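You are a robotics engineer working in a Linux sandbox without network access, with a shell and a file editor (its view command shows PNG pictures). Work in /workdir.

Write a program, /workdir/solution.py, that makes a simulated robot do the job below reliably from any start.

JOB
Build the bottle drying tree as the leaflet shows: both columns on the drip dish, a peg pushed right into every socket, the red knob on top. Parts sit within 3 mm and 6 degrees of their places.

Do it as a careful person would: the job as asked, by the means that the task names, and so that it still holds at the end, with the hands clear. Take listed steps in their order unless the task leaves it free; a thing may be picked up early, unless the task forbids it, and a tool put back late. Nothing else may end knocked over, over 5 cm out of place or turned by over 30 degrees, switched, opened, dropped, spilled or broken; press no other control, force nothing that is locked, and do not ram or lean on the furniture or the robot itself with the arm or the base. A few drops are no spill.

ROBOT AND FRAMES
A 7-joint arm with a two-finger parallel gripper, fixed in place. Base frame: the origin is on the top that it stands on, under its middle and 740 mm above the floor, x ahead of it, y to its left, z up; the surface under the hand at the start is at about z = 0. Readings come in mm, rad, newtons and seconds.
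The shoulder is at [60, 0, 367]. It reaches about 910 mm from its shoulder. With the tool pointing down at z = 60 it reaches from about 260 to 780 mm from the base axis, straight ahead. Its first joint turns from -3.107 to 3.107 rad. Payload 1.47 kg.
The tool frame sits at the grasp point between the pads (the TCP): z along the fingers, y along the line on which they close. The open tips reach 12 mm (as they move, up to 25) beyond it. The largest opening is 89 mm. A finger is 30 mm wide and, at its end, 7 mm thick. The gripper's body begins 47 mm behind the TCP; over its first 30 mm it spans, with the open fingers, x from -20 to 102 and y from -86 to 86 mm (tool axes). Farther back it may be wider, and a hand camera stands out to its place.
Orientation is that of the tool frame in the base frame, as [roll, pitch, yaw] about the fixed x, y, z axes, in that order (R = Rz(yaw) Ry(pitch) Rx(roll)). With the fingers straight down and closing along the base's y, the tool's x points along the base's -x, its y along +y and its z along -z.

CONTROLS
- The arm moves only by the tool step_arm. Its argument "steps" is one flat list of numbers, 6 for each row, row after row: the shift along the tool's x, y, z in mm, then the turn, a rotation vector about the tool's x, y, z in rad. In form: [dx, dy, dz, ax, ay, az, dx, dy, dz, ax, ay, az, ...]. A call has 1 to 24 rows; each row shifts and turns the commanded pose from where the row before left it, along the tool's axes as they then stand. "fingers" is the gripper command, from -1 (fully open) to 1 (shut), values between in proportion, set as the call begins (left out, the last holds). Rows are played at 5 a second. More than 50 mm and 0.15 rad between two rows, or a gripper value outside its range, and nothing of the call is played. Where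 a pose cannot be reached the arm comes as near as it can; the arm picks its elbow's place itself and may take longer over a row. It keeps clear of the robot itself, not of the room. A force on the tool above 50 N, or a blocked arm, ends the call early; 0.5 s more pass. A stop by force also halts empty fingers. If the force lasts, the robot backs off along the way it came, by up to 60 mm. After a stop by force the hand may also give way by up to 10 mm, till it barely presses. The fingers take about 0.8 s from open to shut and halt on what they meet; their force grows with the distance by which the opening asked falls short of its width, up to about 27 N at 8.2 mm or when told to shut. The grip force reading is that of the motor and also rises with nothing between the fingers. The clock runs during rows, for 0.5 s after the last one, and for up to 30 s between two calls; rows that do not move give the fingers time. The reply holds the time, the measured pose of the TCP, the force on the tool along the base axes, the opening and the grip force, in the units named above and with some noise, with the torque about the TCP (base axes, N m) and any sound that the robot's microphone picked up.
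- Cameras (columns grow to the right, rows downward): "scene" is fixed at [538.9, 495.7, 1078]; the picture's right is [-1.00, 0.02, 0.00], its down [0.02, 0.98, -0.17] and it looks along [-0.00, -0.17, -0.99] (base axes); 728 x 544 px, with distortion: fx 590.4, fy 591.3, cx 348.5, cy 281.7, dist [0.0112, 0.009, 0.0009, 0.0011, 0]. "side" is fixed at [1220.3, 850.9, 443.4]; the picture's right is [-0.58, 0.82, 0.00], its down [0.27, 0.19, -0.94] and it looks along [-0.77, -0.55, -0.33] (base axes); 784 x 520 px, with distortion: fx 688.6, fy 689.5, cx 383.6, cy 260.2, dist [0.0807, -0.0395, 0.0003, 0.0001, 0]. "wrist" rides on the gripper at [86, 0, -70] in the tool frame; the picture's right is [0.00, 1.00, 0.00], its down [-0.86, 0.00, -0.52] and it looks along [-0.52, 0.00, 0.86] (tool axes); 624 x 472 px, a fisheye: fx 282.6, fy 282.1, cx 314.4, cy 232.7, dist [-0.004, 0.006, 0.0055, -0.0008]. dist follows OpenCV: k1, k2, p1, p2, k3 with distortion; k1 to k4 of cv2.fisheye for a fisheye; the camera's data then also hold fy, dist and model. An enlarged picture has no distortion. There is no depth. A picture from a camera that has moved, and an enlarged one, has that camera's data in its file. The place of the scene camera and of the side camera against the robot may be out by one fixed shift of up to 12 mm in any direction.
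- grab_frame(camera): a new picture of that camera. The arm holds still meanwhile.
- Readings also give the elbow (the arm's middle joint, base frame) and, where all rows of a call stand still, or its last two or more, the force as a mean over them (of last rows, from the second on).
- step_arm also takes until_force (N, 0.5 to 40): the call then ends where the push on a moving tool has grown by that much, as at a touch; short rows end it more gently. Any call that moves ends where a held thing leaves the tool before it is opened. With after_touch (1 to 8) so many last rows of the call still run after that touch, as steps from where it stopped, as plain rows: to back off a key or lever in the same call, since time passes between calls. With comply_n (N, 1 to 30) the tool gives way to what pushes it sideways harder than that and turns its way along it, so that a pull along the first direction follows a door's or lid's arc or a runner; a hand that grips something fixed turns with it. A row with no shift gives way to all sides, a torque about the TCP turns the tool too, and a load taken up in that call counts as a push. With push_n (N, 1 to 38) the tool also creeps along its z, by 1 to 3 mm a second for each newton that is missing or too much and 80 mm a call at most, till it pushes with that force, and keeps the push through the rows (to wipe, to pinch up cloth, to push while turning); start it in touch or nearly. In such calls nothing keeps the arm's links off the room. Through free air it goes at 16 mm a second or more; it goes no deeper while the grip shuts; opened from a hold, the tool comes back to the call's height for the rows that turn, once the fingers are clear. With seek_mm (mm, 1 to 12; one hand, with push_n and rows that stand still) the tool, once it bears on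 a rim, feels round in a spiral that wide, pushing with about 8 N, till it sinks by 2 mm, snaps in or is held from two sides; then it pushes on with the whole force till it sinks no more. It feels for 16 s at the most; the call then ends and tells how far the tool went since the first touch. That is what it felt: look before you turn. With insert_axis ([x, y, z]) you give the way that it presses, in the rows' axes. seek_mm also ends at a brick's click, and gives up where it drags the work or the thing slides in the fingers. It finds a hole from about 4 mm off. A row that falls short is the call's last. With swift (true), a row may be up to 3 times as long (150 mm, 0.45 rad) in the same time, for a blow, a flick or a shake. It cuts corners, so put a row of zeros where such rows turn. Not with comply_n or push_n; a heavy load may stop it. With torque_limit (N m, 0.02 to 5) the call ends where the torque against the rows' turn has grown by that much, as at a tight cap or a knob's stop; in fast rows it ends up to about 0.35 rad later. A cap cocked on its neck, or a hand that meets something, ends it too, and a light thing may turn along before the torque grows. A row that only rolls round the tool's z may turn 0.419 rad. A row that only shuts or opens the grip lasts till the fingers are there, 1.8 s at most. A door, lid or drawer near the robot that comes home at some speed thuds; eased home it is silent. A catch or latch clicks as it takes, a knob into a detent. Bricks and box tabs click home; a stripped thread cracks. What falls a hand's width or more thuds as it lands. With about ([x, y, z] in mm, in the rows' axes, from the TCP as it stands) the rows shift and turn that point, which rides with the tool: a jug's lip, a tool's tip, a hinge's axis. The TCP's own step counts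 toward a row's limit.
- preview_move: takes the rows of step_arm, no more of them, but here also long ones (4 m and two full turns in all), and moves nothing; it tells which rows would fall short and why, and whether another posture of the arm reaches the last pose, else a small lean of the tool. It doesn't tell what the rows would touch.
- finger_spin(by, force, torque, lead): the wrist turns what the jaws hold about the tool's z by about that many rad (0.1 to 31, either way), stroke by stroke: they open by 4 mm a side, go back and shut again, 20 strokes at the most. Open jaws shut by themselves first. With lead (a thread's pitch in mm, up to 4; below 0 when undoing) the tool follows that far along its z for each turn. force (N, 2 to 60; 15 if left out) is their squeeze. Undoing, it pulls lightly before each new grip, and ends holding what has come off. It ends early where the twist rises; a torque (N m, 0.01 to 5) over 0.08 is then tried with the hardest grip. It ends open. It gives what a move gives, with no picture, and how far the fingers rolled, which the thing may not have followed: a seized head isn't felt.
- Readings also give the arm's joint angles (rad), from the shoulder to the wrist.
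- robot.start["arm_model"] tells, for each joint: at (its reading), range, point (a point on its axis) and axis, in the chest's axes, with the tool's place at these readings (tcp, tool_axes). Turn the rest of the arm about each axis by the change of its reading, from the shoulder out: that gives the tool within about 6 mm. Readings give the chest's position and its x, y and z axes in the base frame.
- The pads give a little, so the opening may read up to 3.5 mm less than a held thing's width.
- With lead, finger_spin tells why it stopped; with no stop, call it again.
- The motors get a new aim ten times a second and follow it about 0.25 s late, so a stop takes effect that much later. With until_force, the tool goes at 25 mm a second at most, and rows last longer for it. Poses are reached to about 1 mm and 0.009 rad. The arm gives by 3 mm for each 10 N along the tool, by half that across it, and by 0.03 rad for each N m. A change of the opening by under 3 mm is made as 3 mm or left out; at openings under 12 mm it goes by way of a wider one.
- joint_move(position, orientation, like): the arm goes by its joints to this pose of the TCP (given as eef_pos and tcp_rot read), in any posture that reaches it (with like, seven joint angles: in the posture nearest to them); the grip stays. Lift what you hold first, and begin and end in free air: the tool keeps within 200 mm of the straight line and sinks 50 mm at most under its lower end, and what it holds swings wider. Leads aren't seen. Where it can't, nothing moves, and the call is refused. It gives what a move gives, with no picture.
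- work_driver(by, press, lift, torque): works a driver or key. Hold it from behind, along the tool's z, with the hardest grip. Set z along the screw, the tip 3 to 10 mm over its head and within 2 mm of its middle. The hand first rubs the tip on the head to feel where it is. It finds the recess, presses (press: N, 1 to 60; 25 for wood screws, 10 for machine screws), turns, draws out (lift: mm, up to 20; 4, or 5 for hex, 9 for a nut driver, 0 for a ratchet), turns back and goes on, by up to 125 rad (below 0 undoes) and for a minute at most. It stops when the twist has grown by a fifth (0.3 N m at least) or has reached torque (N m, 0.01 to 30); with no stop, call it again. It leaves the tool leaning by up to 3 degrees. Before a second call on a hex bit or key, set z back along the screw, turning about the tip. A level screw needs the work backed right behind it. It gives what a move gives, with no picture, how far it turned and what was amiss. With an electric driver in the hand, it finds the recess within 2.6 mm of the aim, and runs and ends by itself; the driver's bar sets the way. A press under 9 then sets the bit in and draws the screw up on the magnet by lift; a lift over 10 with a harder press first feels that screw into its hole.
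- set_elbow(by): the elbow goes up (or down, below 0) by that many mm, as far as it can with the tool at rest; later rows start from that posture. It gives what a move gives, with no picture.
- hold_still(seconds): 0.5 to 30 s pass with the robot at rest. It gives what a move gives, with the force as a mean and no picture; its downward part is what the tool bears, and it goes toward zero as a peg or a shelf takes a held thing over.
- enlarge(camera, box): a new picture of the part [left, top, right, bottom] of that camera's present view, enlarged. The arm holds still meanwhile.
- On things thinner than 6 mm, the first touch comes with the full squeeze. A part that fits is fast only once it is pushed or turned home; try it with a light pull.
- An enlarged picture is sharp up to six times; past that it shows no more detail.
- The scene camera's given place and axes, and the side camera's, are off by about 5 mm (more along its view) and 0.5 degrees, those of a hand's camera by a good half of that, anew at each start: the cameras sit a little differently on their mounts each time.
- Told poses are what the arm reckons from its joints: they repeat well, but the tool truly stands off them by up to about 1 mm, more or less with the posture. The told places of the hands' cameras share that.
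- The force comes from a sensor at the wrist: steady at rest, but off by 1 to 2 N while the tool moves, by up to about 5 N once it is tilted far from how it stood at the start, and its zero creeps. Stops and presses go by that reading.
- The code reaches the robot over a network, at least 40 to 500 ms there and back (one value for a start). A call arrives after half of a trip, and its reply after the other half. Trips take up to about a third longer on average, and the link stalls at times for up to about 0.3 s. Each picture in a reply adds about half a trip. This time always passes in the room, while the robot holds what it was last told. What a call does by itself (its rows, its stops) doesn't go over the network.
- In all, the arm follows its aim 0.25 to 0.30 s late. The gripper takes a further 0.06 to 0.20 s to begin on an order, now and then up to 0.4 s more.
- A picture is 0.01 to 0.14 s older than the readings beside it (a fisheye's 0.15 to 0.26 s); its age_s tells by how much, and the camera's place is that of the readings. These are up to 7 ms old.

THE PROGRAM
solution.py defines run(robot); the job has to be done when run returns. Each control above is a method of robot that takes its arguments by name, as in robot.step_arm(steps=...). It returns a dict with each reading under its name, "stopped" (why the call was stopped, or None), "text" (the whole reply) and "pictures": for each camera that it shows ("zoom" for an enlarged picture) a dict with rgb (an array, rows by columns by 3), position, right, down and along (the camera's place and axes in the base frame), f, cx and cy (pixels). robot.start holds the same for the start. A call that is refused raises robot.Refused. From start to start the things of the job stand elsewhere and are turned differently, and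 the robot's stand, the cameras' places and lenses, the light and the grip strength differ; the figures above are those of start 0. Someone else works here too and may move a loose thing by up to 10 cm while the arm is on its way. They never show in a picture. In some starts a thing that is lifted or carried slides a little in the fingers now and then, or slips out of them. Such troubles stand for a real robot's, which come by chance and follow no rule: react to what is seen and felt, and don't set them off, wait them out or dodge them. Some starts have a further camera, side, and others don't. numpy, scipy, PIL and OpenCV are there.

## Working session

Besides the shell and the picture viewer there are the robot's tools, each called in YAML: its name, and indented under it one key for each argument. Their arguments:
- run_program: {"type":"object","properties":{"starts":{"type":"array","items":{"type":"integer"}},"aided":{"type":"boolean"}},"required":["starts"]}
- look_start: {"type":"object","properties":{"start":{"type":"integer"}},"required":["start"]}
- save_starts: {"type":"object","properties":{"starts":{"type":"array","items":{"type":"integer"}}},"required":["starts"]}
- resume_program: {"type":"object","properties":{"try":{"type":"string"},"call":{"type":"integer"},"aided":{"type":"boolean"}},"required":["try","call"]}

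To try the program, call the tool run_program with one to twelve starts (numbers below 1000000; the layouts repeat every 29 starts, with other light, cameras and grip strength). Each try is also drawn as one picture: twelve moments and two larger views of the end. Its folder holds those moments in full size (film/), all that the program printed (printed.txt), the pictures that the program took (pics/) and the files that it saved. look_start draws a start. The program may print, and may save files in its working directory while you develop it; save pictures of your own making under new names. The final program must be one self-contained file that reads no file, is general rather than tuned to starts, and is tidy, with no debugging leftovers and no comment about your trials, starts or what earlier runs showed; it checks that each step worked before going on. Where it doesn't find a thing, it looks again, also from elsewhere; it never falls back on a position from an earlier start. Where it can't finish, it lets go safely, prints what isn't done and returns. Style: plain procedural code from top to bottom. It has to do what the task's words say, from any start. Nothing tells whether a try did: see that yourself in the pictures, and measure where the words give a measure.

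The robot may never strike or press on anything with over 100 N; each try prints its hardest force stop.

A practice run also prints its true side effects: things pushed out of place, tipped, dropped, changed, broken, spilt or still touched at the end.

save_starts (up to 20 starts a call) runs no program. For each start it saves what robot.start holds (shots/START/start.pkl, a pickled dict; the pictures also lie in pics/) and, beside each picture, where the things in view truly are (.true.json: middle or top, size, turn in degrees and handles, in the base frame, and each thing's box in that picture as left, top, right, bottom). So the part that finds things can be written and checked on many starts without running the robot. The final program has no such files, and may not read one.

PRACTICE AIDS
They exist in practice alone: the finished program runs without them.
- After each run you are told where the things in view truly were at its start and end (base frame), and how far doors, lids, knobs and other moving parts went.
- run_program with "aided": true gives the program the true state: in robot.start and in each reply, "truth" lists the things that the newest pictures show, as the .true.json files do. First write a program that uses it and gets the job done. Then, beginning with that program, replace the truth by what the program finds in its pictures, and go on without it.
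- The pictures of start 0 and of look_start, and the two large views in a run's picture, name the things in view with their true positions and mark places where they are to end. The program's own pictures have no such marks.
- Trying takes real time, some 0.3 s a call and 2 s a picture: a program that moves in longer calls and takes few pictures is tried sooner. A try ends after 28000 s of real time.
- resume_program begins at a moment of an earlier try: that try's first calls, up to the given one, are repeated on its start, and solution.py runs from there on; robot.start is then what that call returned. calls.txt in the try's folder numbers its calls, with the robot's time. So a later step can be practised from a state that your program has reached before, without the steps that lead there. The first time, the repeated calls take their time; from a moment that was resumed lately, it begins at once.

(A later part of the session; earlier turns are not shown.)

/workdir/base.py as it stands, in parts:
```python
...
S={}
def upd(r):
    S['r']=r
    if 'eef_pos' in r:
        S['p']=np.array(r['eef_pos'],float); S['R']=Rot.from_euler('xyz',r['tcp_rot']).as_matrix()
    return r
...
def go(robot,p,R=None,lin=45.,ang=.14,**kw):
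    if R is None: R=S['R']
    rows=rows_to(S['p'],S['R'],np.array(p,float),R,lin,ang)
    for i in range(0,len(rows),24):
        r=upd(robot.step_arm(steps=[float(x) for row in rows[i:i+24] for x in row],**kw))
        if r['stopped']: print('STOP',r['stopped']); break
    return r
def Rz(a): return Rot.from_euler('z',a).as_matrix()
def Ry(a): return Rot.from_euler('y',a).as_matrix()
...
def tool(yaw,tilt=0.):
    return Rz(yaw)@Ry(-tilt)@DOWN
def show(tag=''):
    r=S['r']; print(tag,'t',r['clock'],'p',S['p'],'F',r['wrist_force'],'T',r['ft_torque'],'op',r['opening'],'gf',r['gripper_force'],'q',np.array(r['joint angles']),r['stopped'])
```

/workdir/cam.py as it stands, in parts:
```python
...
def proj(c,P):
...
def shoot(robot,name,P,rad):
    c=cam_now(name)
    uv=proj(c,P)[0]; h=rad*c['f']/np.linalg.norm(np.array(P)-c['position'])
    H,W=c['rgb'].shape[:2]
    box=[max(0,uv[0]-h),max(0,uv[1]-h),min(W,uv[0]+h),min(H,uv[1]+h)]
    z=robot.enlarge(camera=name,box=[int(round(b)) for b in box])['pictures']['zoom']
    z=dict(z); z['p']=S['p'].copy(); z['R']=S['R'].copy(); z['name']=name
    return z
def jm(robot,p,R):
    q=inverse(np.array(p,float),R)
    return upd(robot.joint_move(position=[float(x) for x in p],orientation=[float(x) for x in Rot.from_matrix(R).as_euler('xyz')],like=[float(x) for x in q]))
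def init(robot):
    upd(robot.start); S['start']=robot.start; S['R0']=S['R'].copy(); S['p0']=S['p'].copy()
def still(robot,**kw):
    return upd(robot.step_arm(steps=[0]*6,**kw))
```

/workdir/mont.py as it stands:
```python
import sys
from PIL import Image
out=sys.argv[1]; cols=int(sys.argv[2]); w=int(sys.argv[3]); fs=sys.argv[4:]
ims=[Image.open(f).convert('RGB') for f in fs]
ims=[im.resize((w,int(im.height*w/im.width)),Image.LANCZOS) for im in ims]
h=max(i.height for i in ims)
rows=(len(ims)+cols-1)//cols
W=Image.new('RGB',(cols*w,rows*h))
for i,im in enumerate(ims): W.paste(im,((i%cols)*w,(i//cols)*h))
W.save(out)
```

run_program:
  starts: [0]
  aided: true

```text
start 0: the program ran to its end; ended at 60 s after 52 calls; force stops 0; side effects: none; picture: runs/005_start0/film.png
truly, at the start (base frame, mm): drip dish middle [532.0, 263.0, 45.0], turned -179.0 degrees; green column middle [861.0, 337.0, 70.0], turned 78.0 degrees; white peg middle [696.0, 345.0, 62.0], turned -179.0 degrees; white peg middle [696.0, 299.0, 62.0], turned -179.0 degrees; white peg middle [697.0, 253.0, 62.0], turned -179.0 degrees; white peg middle [697.0, 207.0, 62.0], turned -179.0 degrees; green column middle [242.0, 403.0, 58.0], turned 38.0 degrees; white peg middle [366.0, 342.0, 62.0], turned -179.0 degrees; white peg middle [366.0, 296.0, 62.0], turned -179.0 degrees; white peg middle [367.0, 250.0, 62.0], turned -179.0 degrees; white peg middle [367.0, 204.0, 62.0], turned -179.0 degrees; red top knob middle [263.0, 200.0, 43.0], turned -68.0 degrees; leaflet middle [538.0, -105.0, 133.0], turned 179.0 degrees; tree board middle [532.0, 208.0, 17.0], turned -179.0 degrees
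truly, at the end (base frame, mm): drip dish middle [532.0, 263.0, 45.0], turned -179.0 degrees; green column middle [861.0, 337.0, 70.0], turned 78.0 degrees; white peg middle [696.0, 345.0, 62.0], turned -179.0 degrees; white peg middle [696.0, 299.0, 62.0], turned -179.0 degrees; white peg middle [697.0, 253.0, 62.0], turned -179.0 degrees; white peg middle [697.0, 207.0, 62.0], turned -179.0 degrees; green column middle [242.0, 403.0, 58.0], turned 38.0 degrees; white peg middle [366.0, 342.0, 62.0], turned -179.0 degrees; white peg middle [366.0, 296.0, 62.0], turned -179.0 degrees; white peg middle [367.0, 250.0, 62.0], turned -179.0 degrees; white peg middle [367.0, 204.0, 62.0], turned -179.0 degrees; red top knob middle [263.0, 200.0, 43.0], turned -68.0 degrees; tree board middle [532.0, 208.0, 17.0], turned -179.0 degrees
dish t 7.1 p [521.4 236.4 179.3] F [0.3, 0.2, 0.0] T [-0.04, 0.04, 0.01] op 88.8 gf 0.1 q [ 0.49  0.36 -0.02  2.03  0.01  0.76  2.41] None
dish t 10.0 p [543.8 237.6 178.9] F [0.3, 0.1, 0.3] T [-0.01, 0.04, 0.0] op 88.8 gf 0.0 q [ 0.46  0.42  0.    1.94 -0.    0.79  1.6 ] None
dish t 13.0 p [559.5 256.1 178.9] F [-0.1, -0.1, 0.2] T [0.02, -0.03, 0.0] op 88.8 gf 0.0 q [ 0.47  0.48  0.    1.84 -0.01  0.82  0.72] None
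dish t 16.2 p [550.8 284.6 179.1] F [0.2, -0.2, 0.1] T [0.03, 0.03, 0.0] op 88.8 gf 0.1 q [ 0.53  0.5  -0.    1.81 -0.    0.83 -0.31] None
dish t 19.0 p [529.9 291.2 179.1] F [0.1, 0.0, 0.1] T [0.01, 0.01, 0.0] op 88.8 gf 0.2 q [ 0.54  0.45  0.02  1.88 -0.01  0.81 -1.08] None
dish t 22.0 p [508.1 279.1 179.3] F [0.1, 0.0, 0.5] T [0.0, 0.01, 0.0] op 88.8 gf 0.1 q [ 0.52  0.38  0.04  1.99 -0.02  0.76 -1.97] None
dish t 24.4 p [453.2 316.8 261.3] F [0.1, 0.4, 0.3] T [-0.05, 0.02, 0.0] op 88.8 gf 0.0 q [ 0.58  0.19  0.1   2.01 -0.02  0.95 -1.85] None
rack t 28.4 p [286.7 327.4 290.8] F [0.1, 0.2, 0.2] T [-0.03, 0.01, 0.01] op 88.8 gf 0.1 q [ 0.97 -0.19 -0.01  2.36 -0.01  0.98 -1.57] None
rack t 34.2 p [388.6 246.5 222.5] F [0.2, 0.1, 0.0] T [-0.02, 0.03, 0.0] op 88.8 gf 0.1 q [ 0.56 -0.04  0.08  2.41  0.01  0.77  1.78] None
col t 38.2 p [268.7 343.9 241. ] F [0.1, 0.1, 0.3] T [-0.01, 0.02, 0.0] op 88.8 gf 0.1 q [ 0.95 -0.1   0.07  2.42  0.01  0.82  2.15] None
col t 41.2 p [304.8 387.9 241.5] F [0.1, 0.4, 0.1] T [-0.06, 0.0, 0.0] op 88.8 gf 0.1 q [ 0.94  0.07  0.07  2.22 -0.01  0.85  1.25] None
col t 44.3 p [285.4 451.8 241.8] F [0.0, 0.4, -0.1] T [-0.06, 0.0, 0.0] op 88.8 gf 0.0 q [ 1.03  0.21  0.09  2.03 -0.02  0.9   0.28] None
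col t 47.3 p [224.2 465.1 241.4] F [0.2, 0.4, 0.2] T [-0.06, 0.02, 0.0] op 88.8 gf 0.1 q [ 1.18  0.18  0.06  2.08 -0.02  0.88 -0.6 ] None
col t 50.3 p [179.8 422.5 241.6] F [-0.1, 0.0, 0.0] T [0.0, -0.01, 0.0] op 88.8 gf 0.1 q [ 1.13  0.01  0.16  2.29 -0.01  0.84 -1.54] None
col t 53.1 p [105.4 445.7 188.7] F [0.2, 0.0, 0.1] T [0.01, 0.02, 0.01] op 88.8 gf 0.1 q [ 1.66  0.28  0.01  2.14 -0.55  1.01 -0.81] None
knob t 56.1 p [214.5 250.4 231.1] F [-0.1, 0.1, -0.1] T [-0.02, -0.01, 0.0] op 88.8 gf 0.0 q [ 1.01 -0.47  0.01  2.79  0.    0.83 -1.32] None
knob t 59.3 p [252.4 350.8 174.4] F [0.1, -0.1, 0.0] T [0.0, 0.02, 0.0] op 88.8 gf 0.1 q [ 1.12  0.34  0.07  2.06 -0.25  1.21 -0.31] None
```

```bash
cd /workdir; ls runs/005_start0 ; cd runs/005_start0/pics; python3 /workdir/mont.py /workdir/pics/a.png 6 300 0*_zoom.png *[1-9]_wrist.png; ls | tr '\n' ' '
```

```text
calls.txt
film
film.png
pics
printed.txt
solution.py
views.pkl
000_scene.json 000_scene.png 000_side.json 000_side.png 000_wrist.json 000_wrist.png 004_zoom.json 004_zoom.png 007_zoom.json 007_zoom.png 011_zoom.json 011_zoom.png 014_zoom.json 014_zoom.png 018_zoom.json 018_zoom.png 021_zoom.json 021_zoom.png 025_zoom.json 025_zoom.png 028_zoom.json 028_zoom.png 033_zoom.json 033_zoom.png 036_zoom.json 036_zoom.png 040_zoom.json 040_zoom.png 043_zoom.json 043_zoom.png 047_zoom.json 047_zoom.png 050_zoom.json 050_zoom.png 054_zoom.json 054_zoom.png 057_zoom.json 057_zoom.png 061_zoom.json 061_zoom.png 062_wrist.json 062_wrist.png 
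```

View /workdir/pics/a.png

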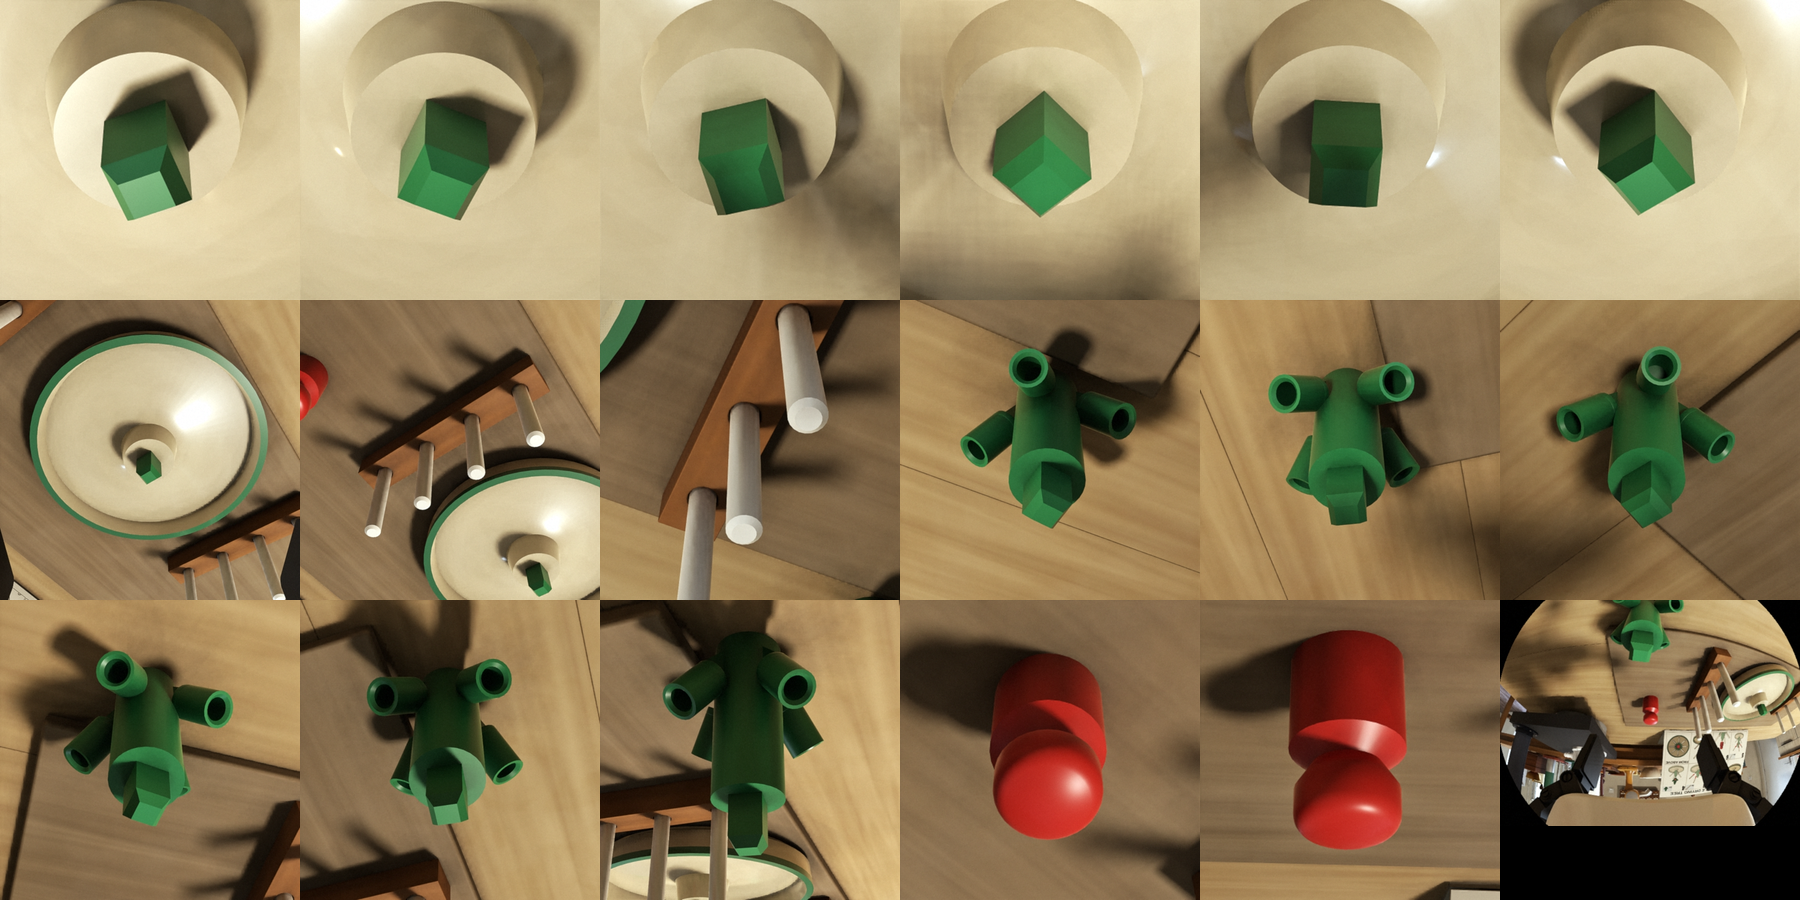

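```bash
cd /workdir; cat > geo0.py <<'E'
exec(open('base.py').read()); exec(open('cam.py').read())
from scipy.optimize import least_squares
V=pickle.load(open('runs/005_start0/views.pkl','rb'))
def green(rgb):
    f=cv2.GaussianBlur(rgb.astype(np.float32),(0,0),0.8)
    return (f[...,1]-f[...,0])/(f[...,1]+f[...,0]+20)
def contour(m,step=4):
    m=m.astype(np.uint8)
    n,l,st,_=cv2.connectedComponentsWithStats(m)
    k=1+np.argmax(st[1:,4]); m=(l==k).astype(np.uint8)
    m=cv2.resize(m,None,fx=4,fy=4,interpolation=cv2.INTER_NEAREST)
    c=max(cv2.findContours(m,cv2.RETR_EXTERNAL,cv2.CHAIN_APPROX_NONE)[0],key=len)[:,0,:]
    return (c[::step*4]+0.5)/4-0.5
def sd(pts,poly):
    h=cv2.convexHull(poly.astype(np.float32),returnPoints=False)[:,0]; a=poly[h]; b=np.roll(a,-1,0)
    d=b-a; L=(d*d).sum(1)+1e-12
    w=pts[:,None]-a[None]
    t=np.clip((w*d).sum(-1)/L,0,1)
    dist=np.linalg.norm(w-t[...,None]*d,axis=-1).min(1)
    cr=d[:,0]*w[...,1]-d[:,1]*w[...,0]
    ins=(cr>=0).all(1)|(cr<=0).all(1)
    return np.where(ins,-dist,dist)
def ring(r,z,n=40):
    a=np.arange(n)*2*np.pi/n; return np.stack([r*np.cos(a),r*np.sin(a),np.full(n,z)],1)
def sq(h,z): return np.array([[h,h,z],[-h,h,z],[-h,-h,z],[h,-h,z]])
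def spig(h,h2,z0,z1,z2): return np.vstack([sq(h,z0),sq(h,z1),sq(h2,z2)])
def camx(v,he):
    c=dict(v); R=v['R']; E=R@Rot.from_rotvec(he[3:6]).as_matrix()@R.T
    c['position']=v['position']+R@he[:3]
    for k in('right','down','along'): c[k]=E@v[k]
    return c
dc=[contour(green(v['rgb'])>0.1) for v in V['dish'][:6]]
cc=[contour(green(v['rgb'])>0.1) for v in V['col'][:5]]
names='hx hy hz rx ry rz dx dy dyaw dz0 h h2 s1 s2 cx cy cyaw cz R H syaw sr sa mr mz'.split()
x0=np.array([0,0,0,0,0,0,532,263,0.017,52,8,5,21,26,242,403,np.radians(38),0,17,90,np.pi/4,10,np.radians(45),42,50.])
def model(x):
    g=dict(zip(names,x))
    D=[spig(g['h'],g['h2'],0,g['s1'],g['s2'])@Rz(g['dyaw']).T+[g['dx'],g['dy'],g['dz0']]]
    C=[np.vstack([ring(g['R'],0),ring(g['R'],g['H'])]),(spig(g['h'],g['h2'],0,g['s1'],g['s2'])+[0,0,g['H']])@Rz(g['syaw']).T]
    s=np.vstack([ring(g['sr'],0),ring(g['sr'],-26)])@Ry(g['sa']).T+[g['mr'],0,g['mz']]
    C+=[s@Rz(k*np.pi/2).T for k in range(4)]
    C=[c@Rz(g['cyaw']).T+[g['cx'],g['cy'],g['cz']] for c in C]
    return D,C
def res(x):
    D,C=model(x); out=[]
    for vs,cs,M in((V['dish'],dc,D),(V['col'],cc,C)):
        for v,c in zip(vs,cs):
            cam=camx(v,x[:6])
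            out.append(np.min([sd(c,proj(cam,m)) for m in M],0)*(220 if M is D else 290)/v['f'])
    return np.concatenate(out)
if __name__=='__main__':
  for fs in (2,0.2):
    r=least_squares(res,x0,loss='soft_l1',f_scale=fs,x_scale=[.01 if n in 'rx ry rz dyaw cyaw syaw sa'.split() else 1 for n in names],max_nfev=25); x0=r.x
    print({n:round(float(np.degrees(v) if n in 'rx ry rz dyaw cyaw syaw sa'.split() else v),2) for n,v in zip(names,r.x)}, np.median(abs(r.fun)), np.percentile(abs(r.fun),90))
  np.save('geo0.npy',x0)
  D,C=model(x0); ims=[]
  for vs,M in((V['dish'][:2],D),(V['col'][1:],C)):
    for v in vs:
        im=v['rgb'].copy(); cam=camx(v,x0[:6])
        for m in M: cv2.polylines(im,[np.int32(cv2.convexHull(proj(cam,m).astype(np.float32))*16)],True,(255,0,255),1,cv2.LINE_AA,4)
        ims.append(im)
  cv2.imwrite('pics/a.png',np.hstack([ims[0],ims[2],ims[-1]])[...,::-1])
E
time python3 geo0.py
```

```text
{'hx': -10.42, 'hy': 1.36, 'hz': 55.9, 'rx': 0.09, 'ry': 0.78, 'rz': 0.06, 'dx': 531.71, 'dy': 263.07, 'dyaw': -1.2, 'dz0': 7.52, 'h': 6.13, 'h2': 7.27, 's1': 22.71, 's2': 19.67, 'cx': 241.2, 'cy': 402.8, 'cyaw': 38.21, 'cz': -38.57, 'R': 16.01, 'H': 82.34, 'syaw': 45.51, 'sr': 8.64, 'sa': 39.49, 'mr': 38.61, 'mz': 42.33} 0.4648895566992468 1.8655699678550937
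{'hx': -7.79, 'hy': 0.87, 'hz': 59.08, 'rx': -0.1, 'ry': 0.03, 'rz': 0.15, 'dx': 531.79, 'dy': 263.32, 'dyaw': -0.56, 'dz0': 5.76, 'h': 6.63, 'h2': 7.3, 's1': 21.32, 's2': 19.17, 'cx': 241.25, 'cy': 402.91, 'cyaw': 37.84, 'cz': -36.14, 'R': 16.32, 'H': 78.95, 'syaw': 44.91, 'sr': 8.72, 'sa': 40.28, 'mr': 38.47, 'mz': 39.68} 0.31093947123622256 2.1945506127089667
real	0m23.653s
user	0m26.238s
sys	0m0.148s
```

View /workdir/pics/a.png

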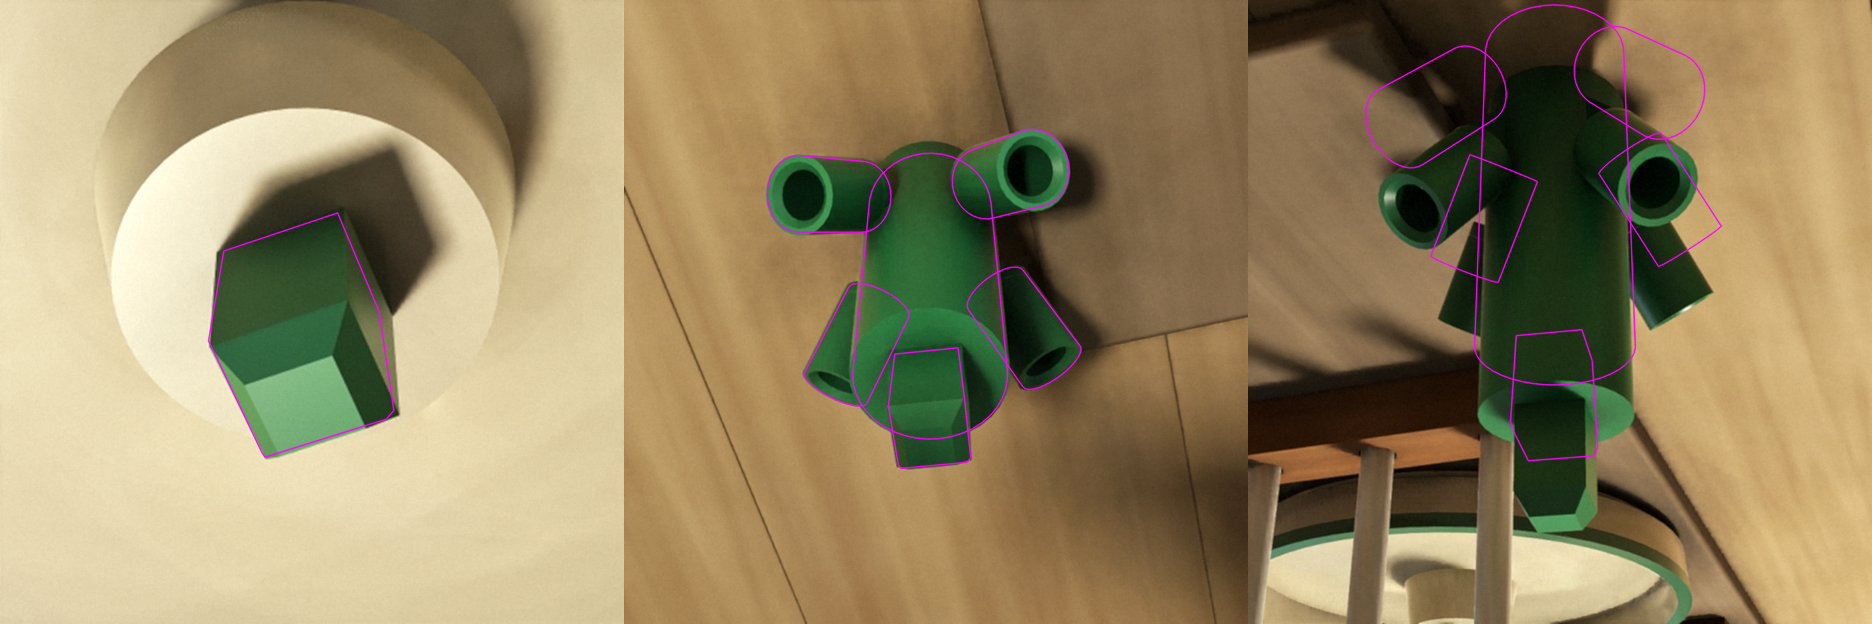

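```bash
cd /workdir; cat > t1.py <<'E'
exec(open('base.py').read()); exec(open('cam.py').read())
V=pickle.load(open('runs/005_start0/views.pkl','rb'))
import matplotlib; matplotlib.use('Agg'); import matplotlib.pyplot as plt
fig,ax=plt.subplots(1,4,figsize=(18,4.6))
for a,v in zip(ax,[V['dish'][0],V['dish'][2],V['col'][1],V['col'][5]]):
    f=cv2.GaussianBlur(v['rgb'].astype(np.float32),(0,0),0.8)
    g=(f[...,1]-f[...,0])/(f[...,1]+f[...,0]+10)
    m=a.imshow(g,vmin=-.3,vmax=.5,cmap='nipy_spectral'); a.axis('off')
plt.colorbar(m); plt.tight_layout(); plt.savefig('pics/a.png',dpi=90)
E
python3 t1.py
```

```text
Traceback (most recent call last):
  File "/workdir/t1.py", line 3, in <module>
    import matplotlib; matplotlib.use('Agg'); import matplotlib.pyplot as plt
    ^^^^^^^^^^^^^^^^^
ModuleNotFoundError: No module named 'matplotlib'
```

View /workdir/pics/a.png

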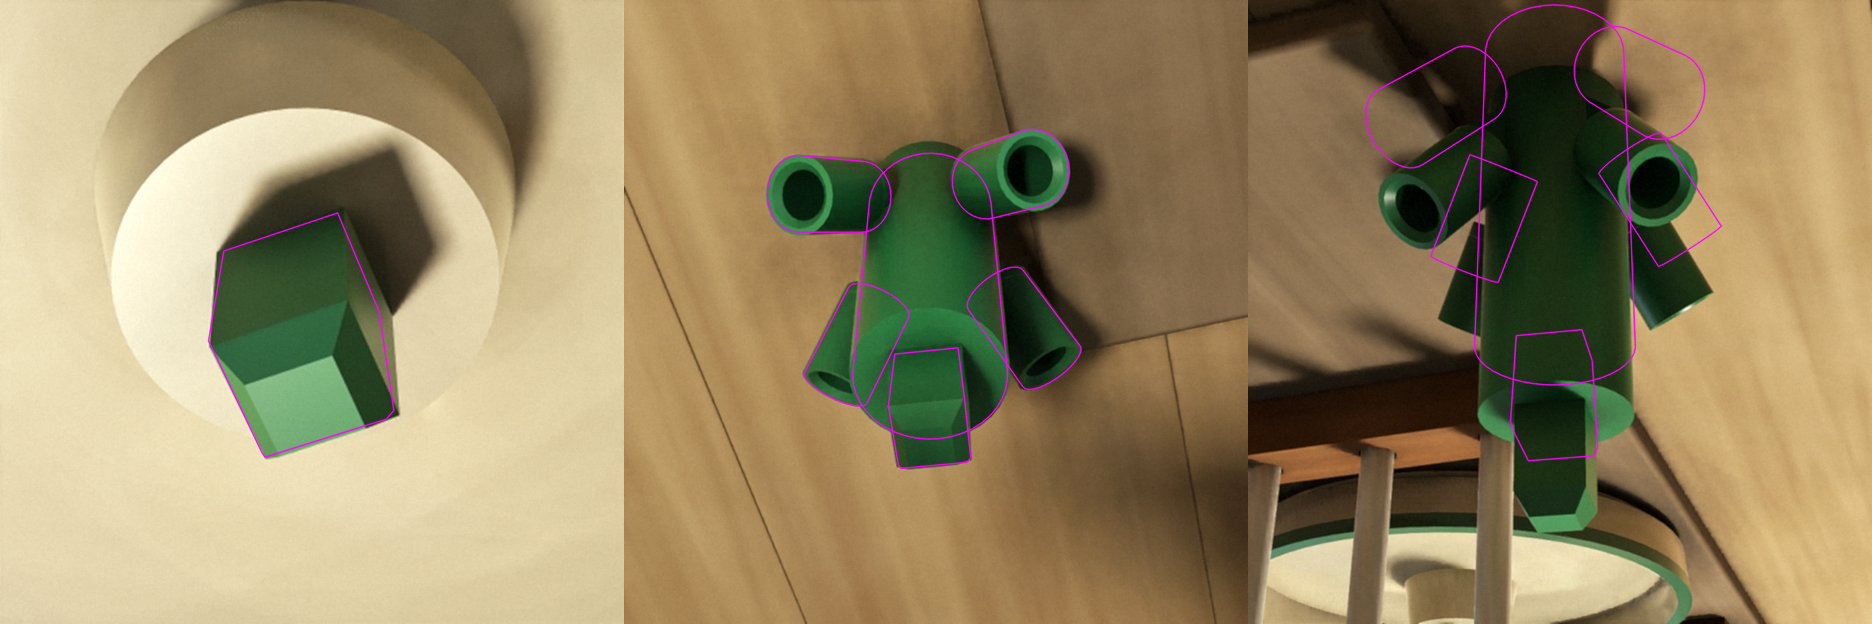

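```bash
cd /workdir; cat > trk.py <<'E'
def solid(profile, n=40, R=np.eye(3), t=(0, 0, 0), lines=(), gap=2.0, counts=None):
    """A convex body turned from a profile of (radius, height): its faces and points along its edges."""
    a = (np.arange(n) + 0.5) * 2 * math.pi / n
    k = 1 / math.cos(math.pi / n) if n == 4 else 1.001
    rings = [np.stack([k * r * np.cos(a), k * r * np.sin(a), np.full(n, float(z))], 1) for r, z in profile]
    faces = [np.tile([0., 0, -1], (n, 1))]
    for (r0, z0), (r1, z1) in zip(profile, profile[1:]):
        b = a + math.pi / n
        f = np.stack([(z1 - z0) * np.cos(b), (z1 - z0) * np.sin(b), np.full(n, float(r0 - r1))], 1)
        faces.append(f / np.linalg.norm(f, axis=1)[:, None])
    faces.append(np.tile([0., 0, 1], (n, 1)))
    edges = [(v, np.roll(v, -1, 0), faces[i], faces[i + 1]) for i, v in enumerate(rings)]
    edges += [(v, w, faces[i + 1], np.roll(faces[i + 1], 1, 0)) for i, (v, w) in enumerate(zip(rings, rings[1:]))]
    for r, z in lines:
        v = np.stack([r * np.cos(a), r * np.sin(a), np.full(n, float(z))], 1)
        edges.append((v, np.roll(v, -1, 0), faces[-1], faces[-1] * 0.5))
    rows = []
    for i,(v, w, fa, fb) in enumerate(edges):
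        m = max(1, int(np.linalg.norm(w[0] - v[0]) / gap))
        if counts is not None: m = counts.setdefault(i, m)
        for s in (np.arange(m) + 0.5) / m:
            rows.append(np.stack([v + s * (w - v), (w - v) / np.linalg.norm(w[0] - v[0]), fa, fb], 1))
    E = np.concatenate(rows) @ R.T
    E[:, 0] += t
    N = np.vstack([faces[0][:1], faces[-1][:1]] + faces[1:-1]) @ R.T
    V = np.vstack(rings) @ R.T + t
    return dict(edges=E, normals=N, reach=(N @ V.T).max(1), corners=V)

def hidden(part, eye, P):
    """Which of the points P lie behind or within a convex part, seen from eye."""
    d = (P - eye) @ part['normals'].T
    room = part['reach'] - 0.15 - part['normals'] @ eye
    with np.errstate(divide='ignore', invalid='ignore'):
        s = room / d
    enter = np.where(d < 0, s, 0).max(1)
    leave = np.where(d > 0, s, 1).min(1)
    return enter < np.minimum(leave, 1)

def seen(model, eye):
    idx=[];off=0;out=[]
    for part in model:
        E = part['edges']
        ray = eye - E[:, 0]; ray/=np.linalg.norm(ray,axis=1)[:,None]
        fa, fb = (E[:, 2] * ray).sum(1), (E[:, 3] * ray).sum(1)
        rim = fa * fb < 0
        keep = rim | ((np.minimum(fa,fb) > 0.1) & ((E[:, 2] * E[:, 3]).sum(1) < 0.9))
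        i=np.flatnonzero(keep)
        for other in model:
            if other is not part: i=i[~hidden(other,eye,E[i,0])]
        idx.append(i+off); off+=len(E); out.append(rim[i])
    return np.concatenate(idx),np.concatenate(out)

def features(rgb):
    f=np.log(cv2.GaussianBlur(rgb.astype(np.float32),(0,0),0.7)+12)
    return np.dstack([f.mean(2),2.5*(f[...,1]-f[...,0]),1.5*(f[...,1]-f[...,2])])

def search(F,uv,nrm,rng):
    s=np.arange(-rng-1,rng+2,dtype=np.float32)
    tan=np.stack([-nrm[:,1],nrm[:,0]],1)
    prof=0
    for o in(-2,0,2):
        xy=(uv+o*tan)[:,None]+s[None,:,None]*nrm[:,None]
        prof=prof+cv2.remap(F,xy[...,0].astype(np.float32),xy[...,1].astype(np.float32),cv2.INTER_LINEAR,borderMode=cv2.BORDER_REPLICATE)/3
    g=np.linalg.norm(prof[:,2:]-prof[:,:-2],axis=2)
    peak=(g[:,1:-1]>=g[:,2:])&(g[:,1:-1]>g[:,:-2])
    gm=g[:,1:-1]; so=s[2:-2]
    sc=peak*gm/(gm+0.25)*np.exp(-(so/rng)**2)
    j=sc.argmax(1); i=np.arange(len(uv))
    a,b,c=g[i,j],g[i,j+1],g[i,j+2]
    off=so[j]+np.clip(0.5*(a-c)/np.minimum(a-2*b+c,-1e-6),-.5,.5)
    return off,(sc[i,j]>0)*b/(b+0.25)*(b>0.07)
E
cat > geo1.py <<'E'
exec(open('base.py').read()); exec(open('cam.py').read()); exec(open('trk.py').read())
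V=pickle.load(open('runs/005_start0/views.pkl','rb'))
def camx(v,he):
    c=dict(v); R=v['R']; E=R@Rot.from_rotvec(he[3:6]).as_matrix()@R.T
    c['position']=v['position']+R@he[:3]
    for k in('right','down','along'): c[k]=E@v[k]
    return c
G=dict(hx=0,hy=0,hz=0,rx=0,ry=0,rz=0,dx=532,dy=263,dyaw=0.01,dz0=52,h=8,h2=5,s1=21,s2=26,cx=241.3,cy=403,cyaw=.663,cz=0,R=18,H=90,syaw=np.pi/4,sr=9.5,sa=.7,mr=41,mz=50,sl=26,r1=7.8,r2=6.2,d2=2,
   kx=263,ky=200,kR=18,kH=34,kn=9,knz=40,hubR=22,rimR=109,rimr=104,rimz=40,rimz0=35)
ang='rx ry rz dyaw cyaw syaw sa'.split()
names=list(G); x=np.array(list(G.values()),float); x00=x.copy()
sig=np.array([{'hx':3,'hy':3,'hz':3,'cz':.3}.get(n,.005 if n in('rx','ry','rz') else .2 if n in ang else 10) for n in names])
CN={}
def model(x):
    g=dict(zip(names,x)); c=lambda k:CN.setdefault(k,{})
    sp=[(g['h'],0),(g['h'],g['s1']),(g['h2'],g['s2'])]
    D=[solid(sp,4,Rz(g['dyaw']),[g['dx'],g['dy'],g['dz0']],counts=c('d'),gap=.7)]
    Rc=Rz(g['cyaw']);t=np.array([g['cx'],g['cy'],g['cz']])
    C=[solid([(g['R'],0),(g['R'],g['H'])],60,Rc,t,counts=c('c')),solid(sp,4,Rc@Rz(g['syaw']),t+[0,0,g['H']],counts=c('s'))]
    for k in range(4):
        Q=Rc@Rz(k*np.pi/2)
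        C.append(solid([(g['sr'],-26),(g['sr'],0)],40,Q@Ry(g['sa']),t+Q@[g['mr'],0,g['mz']],lines=[(g['r1'],0)],counts=c('k')))
    K=[solid([(g['kR'],12),(g['kR'],12+g['kH'])],60,np.eye(3),[g['kx'],g['ky'],0],counts=c('n'))]
    Rm=[solid([(g['rimR'],g['rimz0']),(g['rimR'],g['rimz'])],200,np.eye(3),[g['dx'],g['dy'],0],lines=[(g['rimr'],g['rimz'])],counts=c('r'))]
    return dict(dish=D,col=C,knob=K,rim=Rm)
views=[('dish',v) for v in V['dish'][:6]]+[('col',v) for v in V['col']]+[('knob',v) for v in V['knob']]+[('rim',V['dish'][6])]
Fs=[features(v['rgb']) for k,v in views]
cat=lambda M:np.concatenate([p['edges'] for p in M])
for it,rng in enumerate([30,30,20,20,14,14,10,10,6,6,4,4,3,3]):
    M=model(x); Ms=[{k:cat(m) for k,m in model(x+1e-4*np.eye(len(x))[i]).items()} for i in range(len(x))]
    H=np.diag(1/sig**2);b=(x00-x)/sig**2;st=[];dbg=[]
    for (k,v),F in zip(views,Fs):
        cam=camx(v,x[:6]); idx,_=seen(M[k],cam['position']); E=cat(M[k])[idx]
        uv=proj(cam,E[:,0]); t=proj(cam,E[:,0]+.1*E[:,1])-uv; t/=np.linalg.norm(t,axis=1)[:,None]; n=np.stack([t[:,1],-t[:,0]],1)
        off,w=search(F,uv,n,rng)
        J=np.stack([((proj(camx(v,(x+1e-4*np.eye(len(x))[i])[:6]),Ms[i][k][idx,0])-uv)*n).sum(1)/1e-4 for i in range(len(x))],1)
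        w=w/(1+(off/(rng/3))**2)**2
        H+=J.T@(J*w[:,None])/20;b+=J.T@(w*off)/20; st.append(np.median(abs(off))); dbg.append(uv)
    x=x+np.linalg.solve(H,b)
print(np.array(st))
print({n:round(float(np.degrees(v) if n in ang else v),2) for n,v in zip(names,x)})
ims=[]
for i in(0,7,11,13,14):
    im=views[i][1]['rgb'].copy()
    for u in dbg[i]: cv2.circle(im,tuple(np.int32(u*16)),16,(255,0,255),-1,cv2.LINE_AA,4)
    ims.append(cv2.resize(im,(400,400),interpolation=cv2.INTER_AREA))
cv2.imwrite('pics/a.png',np.hstack(ims)[...,::-1])
E
time python3 geo1.py
```

```text
[0.51 0.82 0.71 0.1  0.44 0.75 0.59 0.48 0.48 0.69 0.52 0.62 0.4  0.46 0.34]
{'hx': 0.97, 'hy': 0.34, 'hz': -0.56, 'rx': -0.11, 'ry': -0.04, 'rz': -0.07, 'dx': 531.59, 'dy': 263.51, 'dyaw': 0.67, 'dz0': 51.65, 'h': 7.96, 'h2': 4.99, 's1': 20.85, 's2': 25.9, 'cx': 241.0, 'cy': 402.98, 'cyaw': 38.02, 'cz': 0.01, 'R': 17.99, 'H': 89.48, 'syaw': 44.91, 'sr': 9.7, 'sa': 38.15, 'mr': 40.09, 'mz': 48.45, 'sl': 26.0, 'r1': 9.76, 'r2': 6.2, 'd2': 2.0, 'kx': 262.91, 'ky': 200.23, 'kR': 17.89, 'kH': 31.7, 'kn': 9.0, 'knz': 40.0, 'hubR': 22.0, 'rimR': 110.48, 'rimr': 103.99, 'rimz': 38.76, 'rimz0': 38.24}
real	0m4.918s
user	0m5.053s
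sys	0m0.240s
```

View /workdir/pics/a.png

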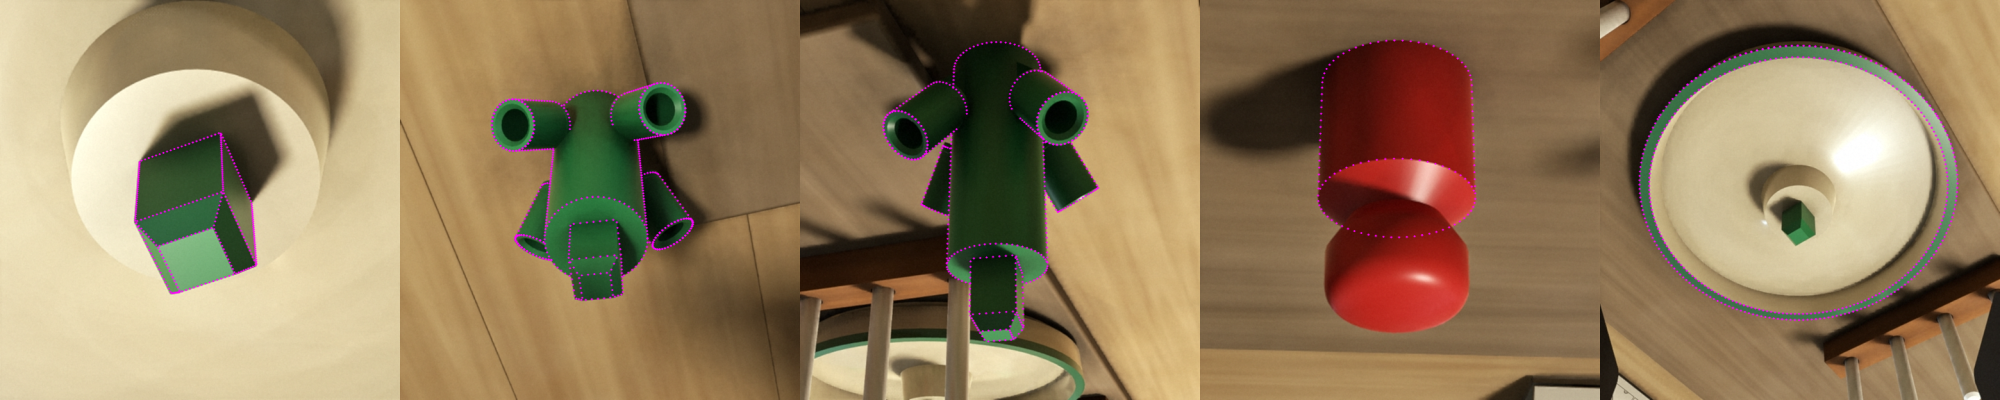

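```bash
cd /workdir; python3 - <<'E'
s=open('geo1.py').read()
s=s.replace("G=dict(hx=0,hy=0,hz=0,rx=0,ry=0,rz=0,","G=dict(hx=1,hy=.3,hz=-.5,rx=-.002,ry=-.0007,rz=-.001,").replace("sr=9.5,sa=.7,mr=41,mz=50,sl=26,r1=7.8,r2=6.2,d2=2","sr=9.7,sa=.665,mr=40.1,mz=48.7,sl=26,r1=6.3,r2=6.2,d2=1.5").replace("cx=241.3","cx=241").replace("dx=532,dy=263","dx=531.6,dy=263.5").replace("kH=34","kH=32").replace("rimR=109,rimr=104,rimz=40,rimz0=35","rimR=110,rimr=104,rimz=39,rimz0=35,b0=9,z0=39,b1=16,z1=49,b2=16,z2=54,b3=13,z3=59.5,b4=7,z4=62")
s=s.replace("lines=[(g['r1'],0)]","lines=[(g['r1'],-g['d2'])]")
s=s.replace("counts=c('n'))]","counts=c('n')),solid([(g['b%d'%i],12+g['z%d'%i]) for i in range(5)],60,np.eye(3),[g['kx'],g['ky'],0],counts=c('n2'))]")
s=s.replace("[30,30,20,20,14,14,10,10,6,6,4,4,3,3]","[8,8,8,6,6,6,4,4,4,3,3,3,3]")
s=s.replace("'cz':.3}","'cz':.3,'R':.01,'H':.01,'dz0':.01}")
# per-view shift, marginalised
s=s.replace("H+=J.T@(J*w[:,None])/20;b+=J.T@(w*off)/20;","""Jv=J[:,:3]; A=np.linalg.inv(Jv.T@(Jv*w[:,None])/20+np.eye(3)/0.3**2); B=J.T@(Jv*w[:,None])/20
        bv=Jv.T@(w*off)/20-SH[id(v)]/0.3**2; keep.append((v,A,B,bv))
        H+=J.T@(J*w[:,None])/20-B@A@B.T;b+=J.T@(w*off)/20-B@A@bv;""")
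s=s.replace("dbg=[]\n","dbg=[];keep=[]\n").replace("    x=x+np.linalg.solve(H,b)","    dx=np.linalg.solve(H,b); x=x+dx\n    for v,A,B,bv in keep: SH[id(v)]+=A@(bv-B.T@dx)")
s=s.replace("R@he[:3]","R@(he[:3]+SH[id(v)])").replace("def camx","import collections\nSH=collections.defaultdict(lambda:np.zeros(3))\ndef camx")
s=s.replace("for i in(0,7,11,13,14)","for i in(8,11,12,13)").replace("(400,400)","(480,480)")
s+="\nprint(np.array([SH[id(v)] for k,v in views]).T)"
open('geo2.py','w').write(s)
E
python3 geo2.py
```

```text
[0.22 0.12 0.19 0.17 0.21 0.13 0.54 0.41 0.46 0.35 0.46 0.54 0.67 0.78 0.24]
{'hx': 1.41, 'hy': 0.32, 'hz': -1.42, 'rx': -0.11, 'ry': -0.06, 'rz': -0.08, 'dx': 531.58, 'dy': 263.55, 'dyaw': 0.64, 'dz0': 52.0, 'h': 7.99, 'h2': 5.0, 's1': 20.95, 's2': 25.95, 'cx': 241.02, 'cy': 403.0, 'cyaw': 38.04, 'cz': -0.04, 'R': 18.0, 'H': 90.0, 'syaw': 45.01, 'sr': 9.73, 'sa': 38.32, 'mr': 40.18, 'mz': 48.77, 'sl': 26.0, 'r1': 6.06, 'r2': 6.2, 'd2': 1.54, 'kx': 263.01, 'ky': 200.06, 'kR': 17.96, 'kH': 31.8, 'kn': 9.0, 'knz': 40.0, 'hubR': 22.0, 'rimR': 110.7, 'rimr': 104.13, 'rimz': 39.32, 'rimz0': 38.89, 'b0': 10.23, 'z0': 40.05, 'b1': 15.85, 'z1': 48.88, 'b2': 15.96, 'z2': 54.39, 'b3': 13.11, 'z3': 59.81, 'b4': 7.0, 'z4': 62.0}
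[[-0.    0.19 -0.06 -0.02  0.04 -0.1  -0.08  0.05 -0.02 -0.12  0.12 -0.01  0.    0.03  0.01]
 [ 0.09  0.09 -0.11 -0.03  0.04 -0.03 -0.08 -0.02 -0.04  0.09  0.   -0.08 -0.04  0.03  0.1 ]
 [ 0.01  0.13 -0.03 -0.02  0.   -0.08 -0.03  0.06  0.01 -0.08  0.06 -0.07  0.01  0.    0.  ]]
```

```bash
cd /workdir; cat base.py kin.py cam.py > solution.py; cat >> solution.py <<'E'
def run(robot):
    init(robot)
    out=[]
    jm(robot,[560,480,200],tool(0))
    for op in [89,60,36,16,0]:
        go(robot,[560,480,40],tool(0),fingers=1-2*op/89)
        r=upd(robot.step_arm(steps=[0,0,2,0,0,0]*20,until_force=3)); show('touch %d'%op)
        if op==89: print(r['text'])
        upd(robot.hold_still(seconds=.5)); show()
    side=np.arctan2(850.9-480,1220-560)
    for yaw in(side,side+np.pi/2):
      for op in(89,12):
        go(robot,[560,480,120],tool(yaw),fingers=1-2*op/89); still(robot); show()
        out.append(shoot(robot,'side',[560,480,240],170))
    out.append(robot.grab_frame(camera='wrist')['pictures']['wrist'])
    pickle.dump(out,open('views.pkl','wb'))
    still(robot,fingers=0)
    go(robot,[560,480,200])
    y=np.radians(38.04+45-90)
    jm(robot,[241,403,200],tool(y))
    go(robot,[241,403,116]); still(robot); show('over col')
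    still(robot,fingers=-1+2*(1-14/89)); show('grip')
    still(robot,fingers=1); show('grip')
    go(robot,[241,403,260]); show('lift')
    upd(robot.hold_still(seconds=.5)); print(S['r']['mean force'])
    robot.grab_frame(camera='wrist')
    y=np.radians(0.64+45)
    go(robot,[531.6,263.5,260],tool(y)); 
    go(robot,[531.6,263.5,200],tool(y)); still(robot); show('above')
    shoot(robot,'side',[531.6,263.5,140],120)
    for i in range(12):
        r=upd(robot.step_arm(steps=[0,0,3,0,0,0,0,0,0,0,0,0])); show('down')
        if r['stopped'] or r['wrist_force'][2]>30: break
    print(r['text'])
    shoot(robot,'side',[531.6,263.5,140],120)
E
```

```text
(no output)
```

run_program:
  starts: [0]
  aided: true

```text
start 0: the program ran to its end; ended at 77 s after 56 calls; force stops 0; side effects: bt column1 is still touched; picture: runs/006_start0/film.png
truly, at the start (base frame, mm): drip dish middle [532.0, 263.0, 45.0], turned -179.0 degrees; green column middle [861.0, 337.0, 70.0], turned 78.0 degrees; white peg middle [696.0, 345.0, 62.0], turned -179.0 degrees; white peg middle [696.0, 299.0, 62.0], turned -179.0 degrees; white peg middle [697.0, 253.0, 62.0], turned -179.0 degrees; white peg middle [697.0, 207.0, 62.0], turned -179.0 degrees; green column middle [242.0, 403.0, 58.0], turned 38.0 degrees; white peg middle [366.0, 342.0, 62.0], turned -179.0 degrees; white peg middle [366.0, 296.0, 62.0], turned -179.0 degrees; white peg middle [367.0, 250.0, 62.0], turned -179.0 degrees; white peg middle [367.0, 204.0, 62.0], turned -179.0 degrees; red top knob middle [263.0, 200.0, 43.0], turned -68.0 degrees; leaflet middle [538.0, -105.0, 133.0], turned 179.0 degrees; tree board middle [532.0, 208.0, 17.0], turned -179.0 degrees
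truly, at the end (base frame, mm): drip dish middle [532.0, 263.0, 45.0], turned -179.0 degrees; green column middle [861.0, 337.0, 70.0], turned 78.0 degrees; white peg middle [696.0, 345.0, 62.0], turned -179.0 degrees; white peg middle [696.0, 299.0, 62.0], turned -179.0 degrees; white peg middle [697.0, 253.0, 62.0], turned -179.0 degrees; white peg middle [697.0, 207.0, 62.0], turned -179.0 degrees; green column middle [533.0, 263.0, 110.0], turned 91.0 degrees; white peg middle [366.0, 342.0, 62.0], turned -179.0 degrees; white peg middle [366.0, 296.0, 62.0], turned -179.0 degrees; white peg middle [367.0, 250.0, 62.0], turned -179.0 degrees; white peg middle [367.0, 204.0, 62.0], turned -179.0 degrees; red top knob middle [263.0, 200.0, 43.0], turned -68.0 degrees; tree board middle [532.0, 208.0, 17.0], turned -179.0 degrees; leaflet middle [538.0, -105.0, 133.0], turned 179.0 degrees
.1 q [ 1.08  0.31  0.06  2.35 -0.04  0.48 -1.85] None
lift t 55.4 p [240.1 403.2 259.3] F [-0.3, 0.4, -0.3] T [-0.05, -0.06, -0.01] op 16.1 gf 16.4 q [ 1.04 -0.01  0.1   2.25  0.01  0.89 -1.87] None
[0.1, 0.05, -0.64]
above t 63.0 p [533.3 261.1 200.3] F [0.3, 0.4, -0.6] T [-0.06, 0.04, -0.01] op 16.1 gf 15.9 q [-0.36  0.63  0.99  1.89 -0.64  0.98 -3.02] None
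down t 64.4 p [533.5 261.1 196.8] F [0.1, 0.1, -0.7] T [0.0, 0.02, 0.0] op 16.1 gf 16.6 q [-0.35  0.64  0.99  1.89 -0.64  0.97 -3.02] None
down t 65.5 p [533.4 260.8 194.1] F [0.0, 0.2, -0.4] T [-0.03, 0.0, 0.0] op 16.1 gf 16.0 q [-0.35  0.64  0.98  1.89 -0.65  0.97 -3.01] None
down t 66.6 p [533.6 261.1 190.8] F [0.0, 0.3, -0.3] T [-0.03, 0.04, 0.0] op 16.1 gf 16.4 q [-0.35  0.65  0.98  1.89 -0.65  0.96 -3.01] None
down t 67.7 p [533.2 261.3 189.2] F [-1.2, 0.6, 1.7] T [0.04, 0.13, -0.01] op 16.1 gf 16.4 q [-0.35  0.65  0.98  1.89 -0.65  0.96 -3.01] None
down t 68.8 p [533.  261.8 184.7] F [-1.8, 1.5, 0.4] T [0.12, 0.12, -0.02] op 16.1 gf 16.9 q [-0.34  0.66  0.97  1.89 -0.66  0.95 -3.01] None
down t 69.9 p [533.1 261.4 182.2] F [-1.8, 1.6, 0.7] T [0.11, 0.24, -0.02] op 16.1 gf 16.5 q [-0.34  0.67  0.96  1.89 -0.66  0.95 -3.  ] None
down t 70.9 p [533.  261.4 178.9] F [-1.0, 1.1, 0.2] T [0.05, 0.09, -0.01] op 16.1 gf 16.8 q [-0.34  0.67  0.96  1.9  -0.67  0.94 -3.  ] None
down t 72.0 p [532.8 261.6 176.6] F [-0.3, 0.7, -0.3] T [0.06, 0.06, -0.01] op 16.1 gf 16.5 q [-0.33  0.67  0.95  1.9  -0.68  0.94 -3.  ] None
down t 73.1 p [533.3 261.7 173. ] F [-1.6, 1.2, 0.0] T [0.07, 0.15, -0.01] op 16.1 gf 16.5 q [-0.33  0.68  0.95  1.9  -0.68  0.93 -3.  ] None
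down t 74.2 p [533.  261.7 170.6] F [-0.9, 1.2, -0.6] T [0.03, 0.07, -0.01] op 16.1 gf 16.2 q [-0.33  0.68  0.94  1.9  -0.68  0.93 -2.99] None
down t 75.5 p [532.7 261.4 168.3] F [-1.0, 2.1, 2.6] T [0.12, 0.07, -0.01] op 16.1 gf 16.4 q [-0.33  0.68  0.94  1.9  -0.69  0.92 -2.99] None
down t 76.6 p [532.7 262.1 168.7] F [-3.0, 0.4, 8.6] T [-0.06, 0.15, -0.01] op 16.1 gf 17.1 q [-0.32  0.69  0.94  1.9  -0.69  0.92 -2.99] None
clock: 76.6
eef_pos: [532.7, 262.1, 168.7]
tcp_rot: [3.136, 0.0, -2.341]
wrist_force: [-3.0, 0.4, 8.6]
ft_torque: [-0.06, 0.15, -0.01]
opening: 16.1
gripper_force: 17.1
joint angles: [-0.319, 0.686, 0.939, 1.899, -0.689, 0.923, -2.986]
elbow: [272.0, -26.1, 574.2]
joints allow a turn about the tool's z of: [6.283, -0.175]
chest position: [0.1, -0.1, 366.9]
chest axes: [[1.0, 0.0, 0.0002], [0.0, 1.0, 0.0001], [-0.0002, -0.0001, 1.0]]
```

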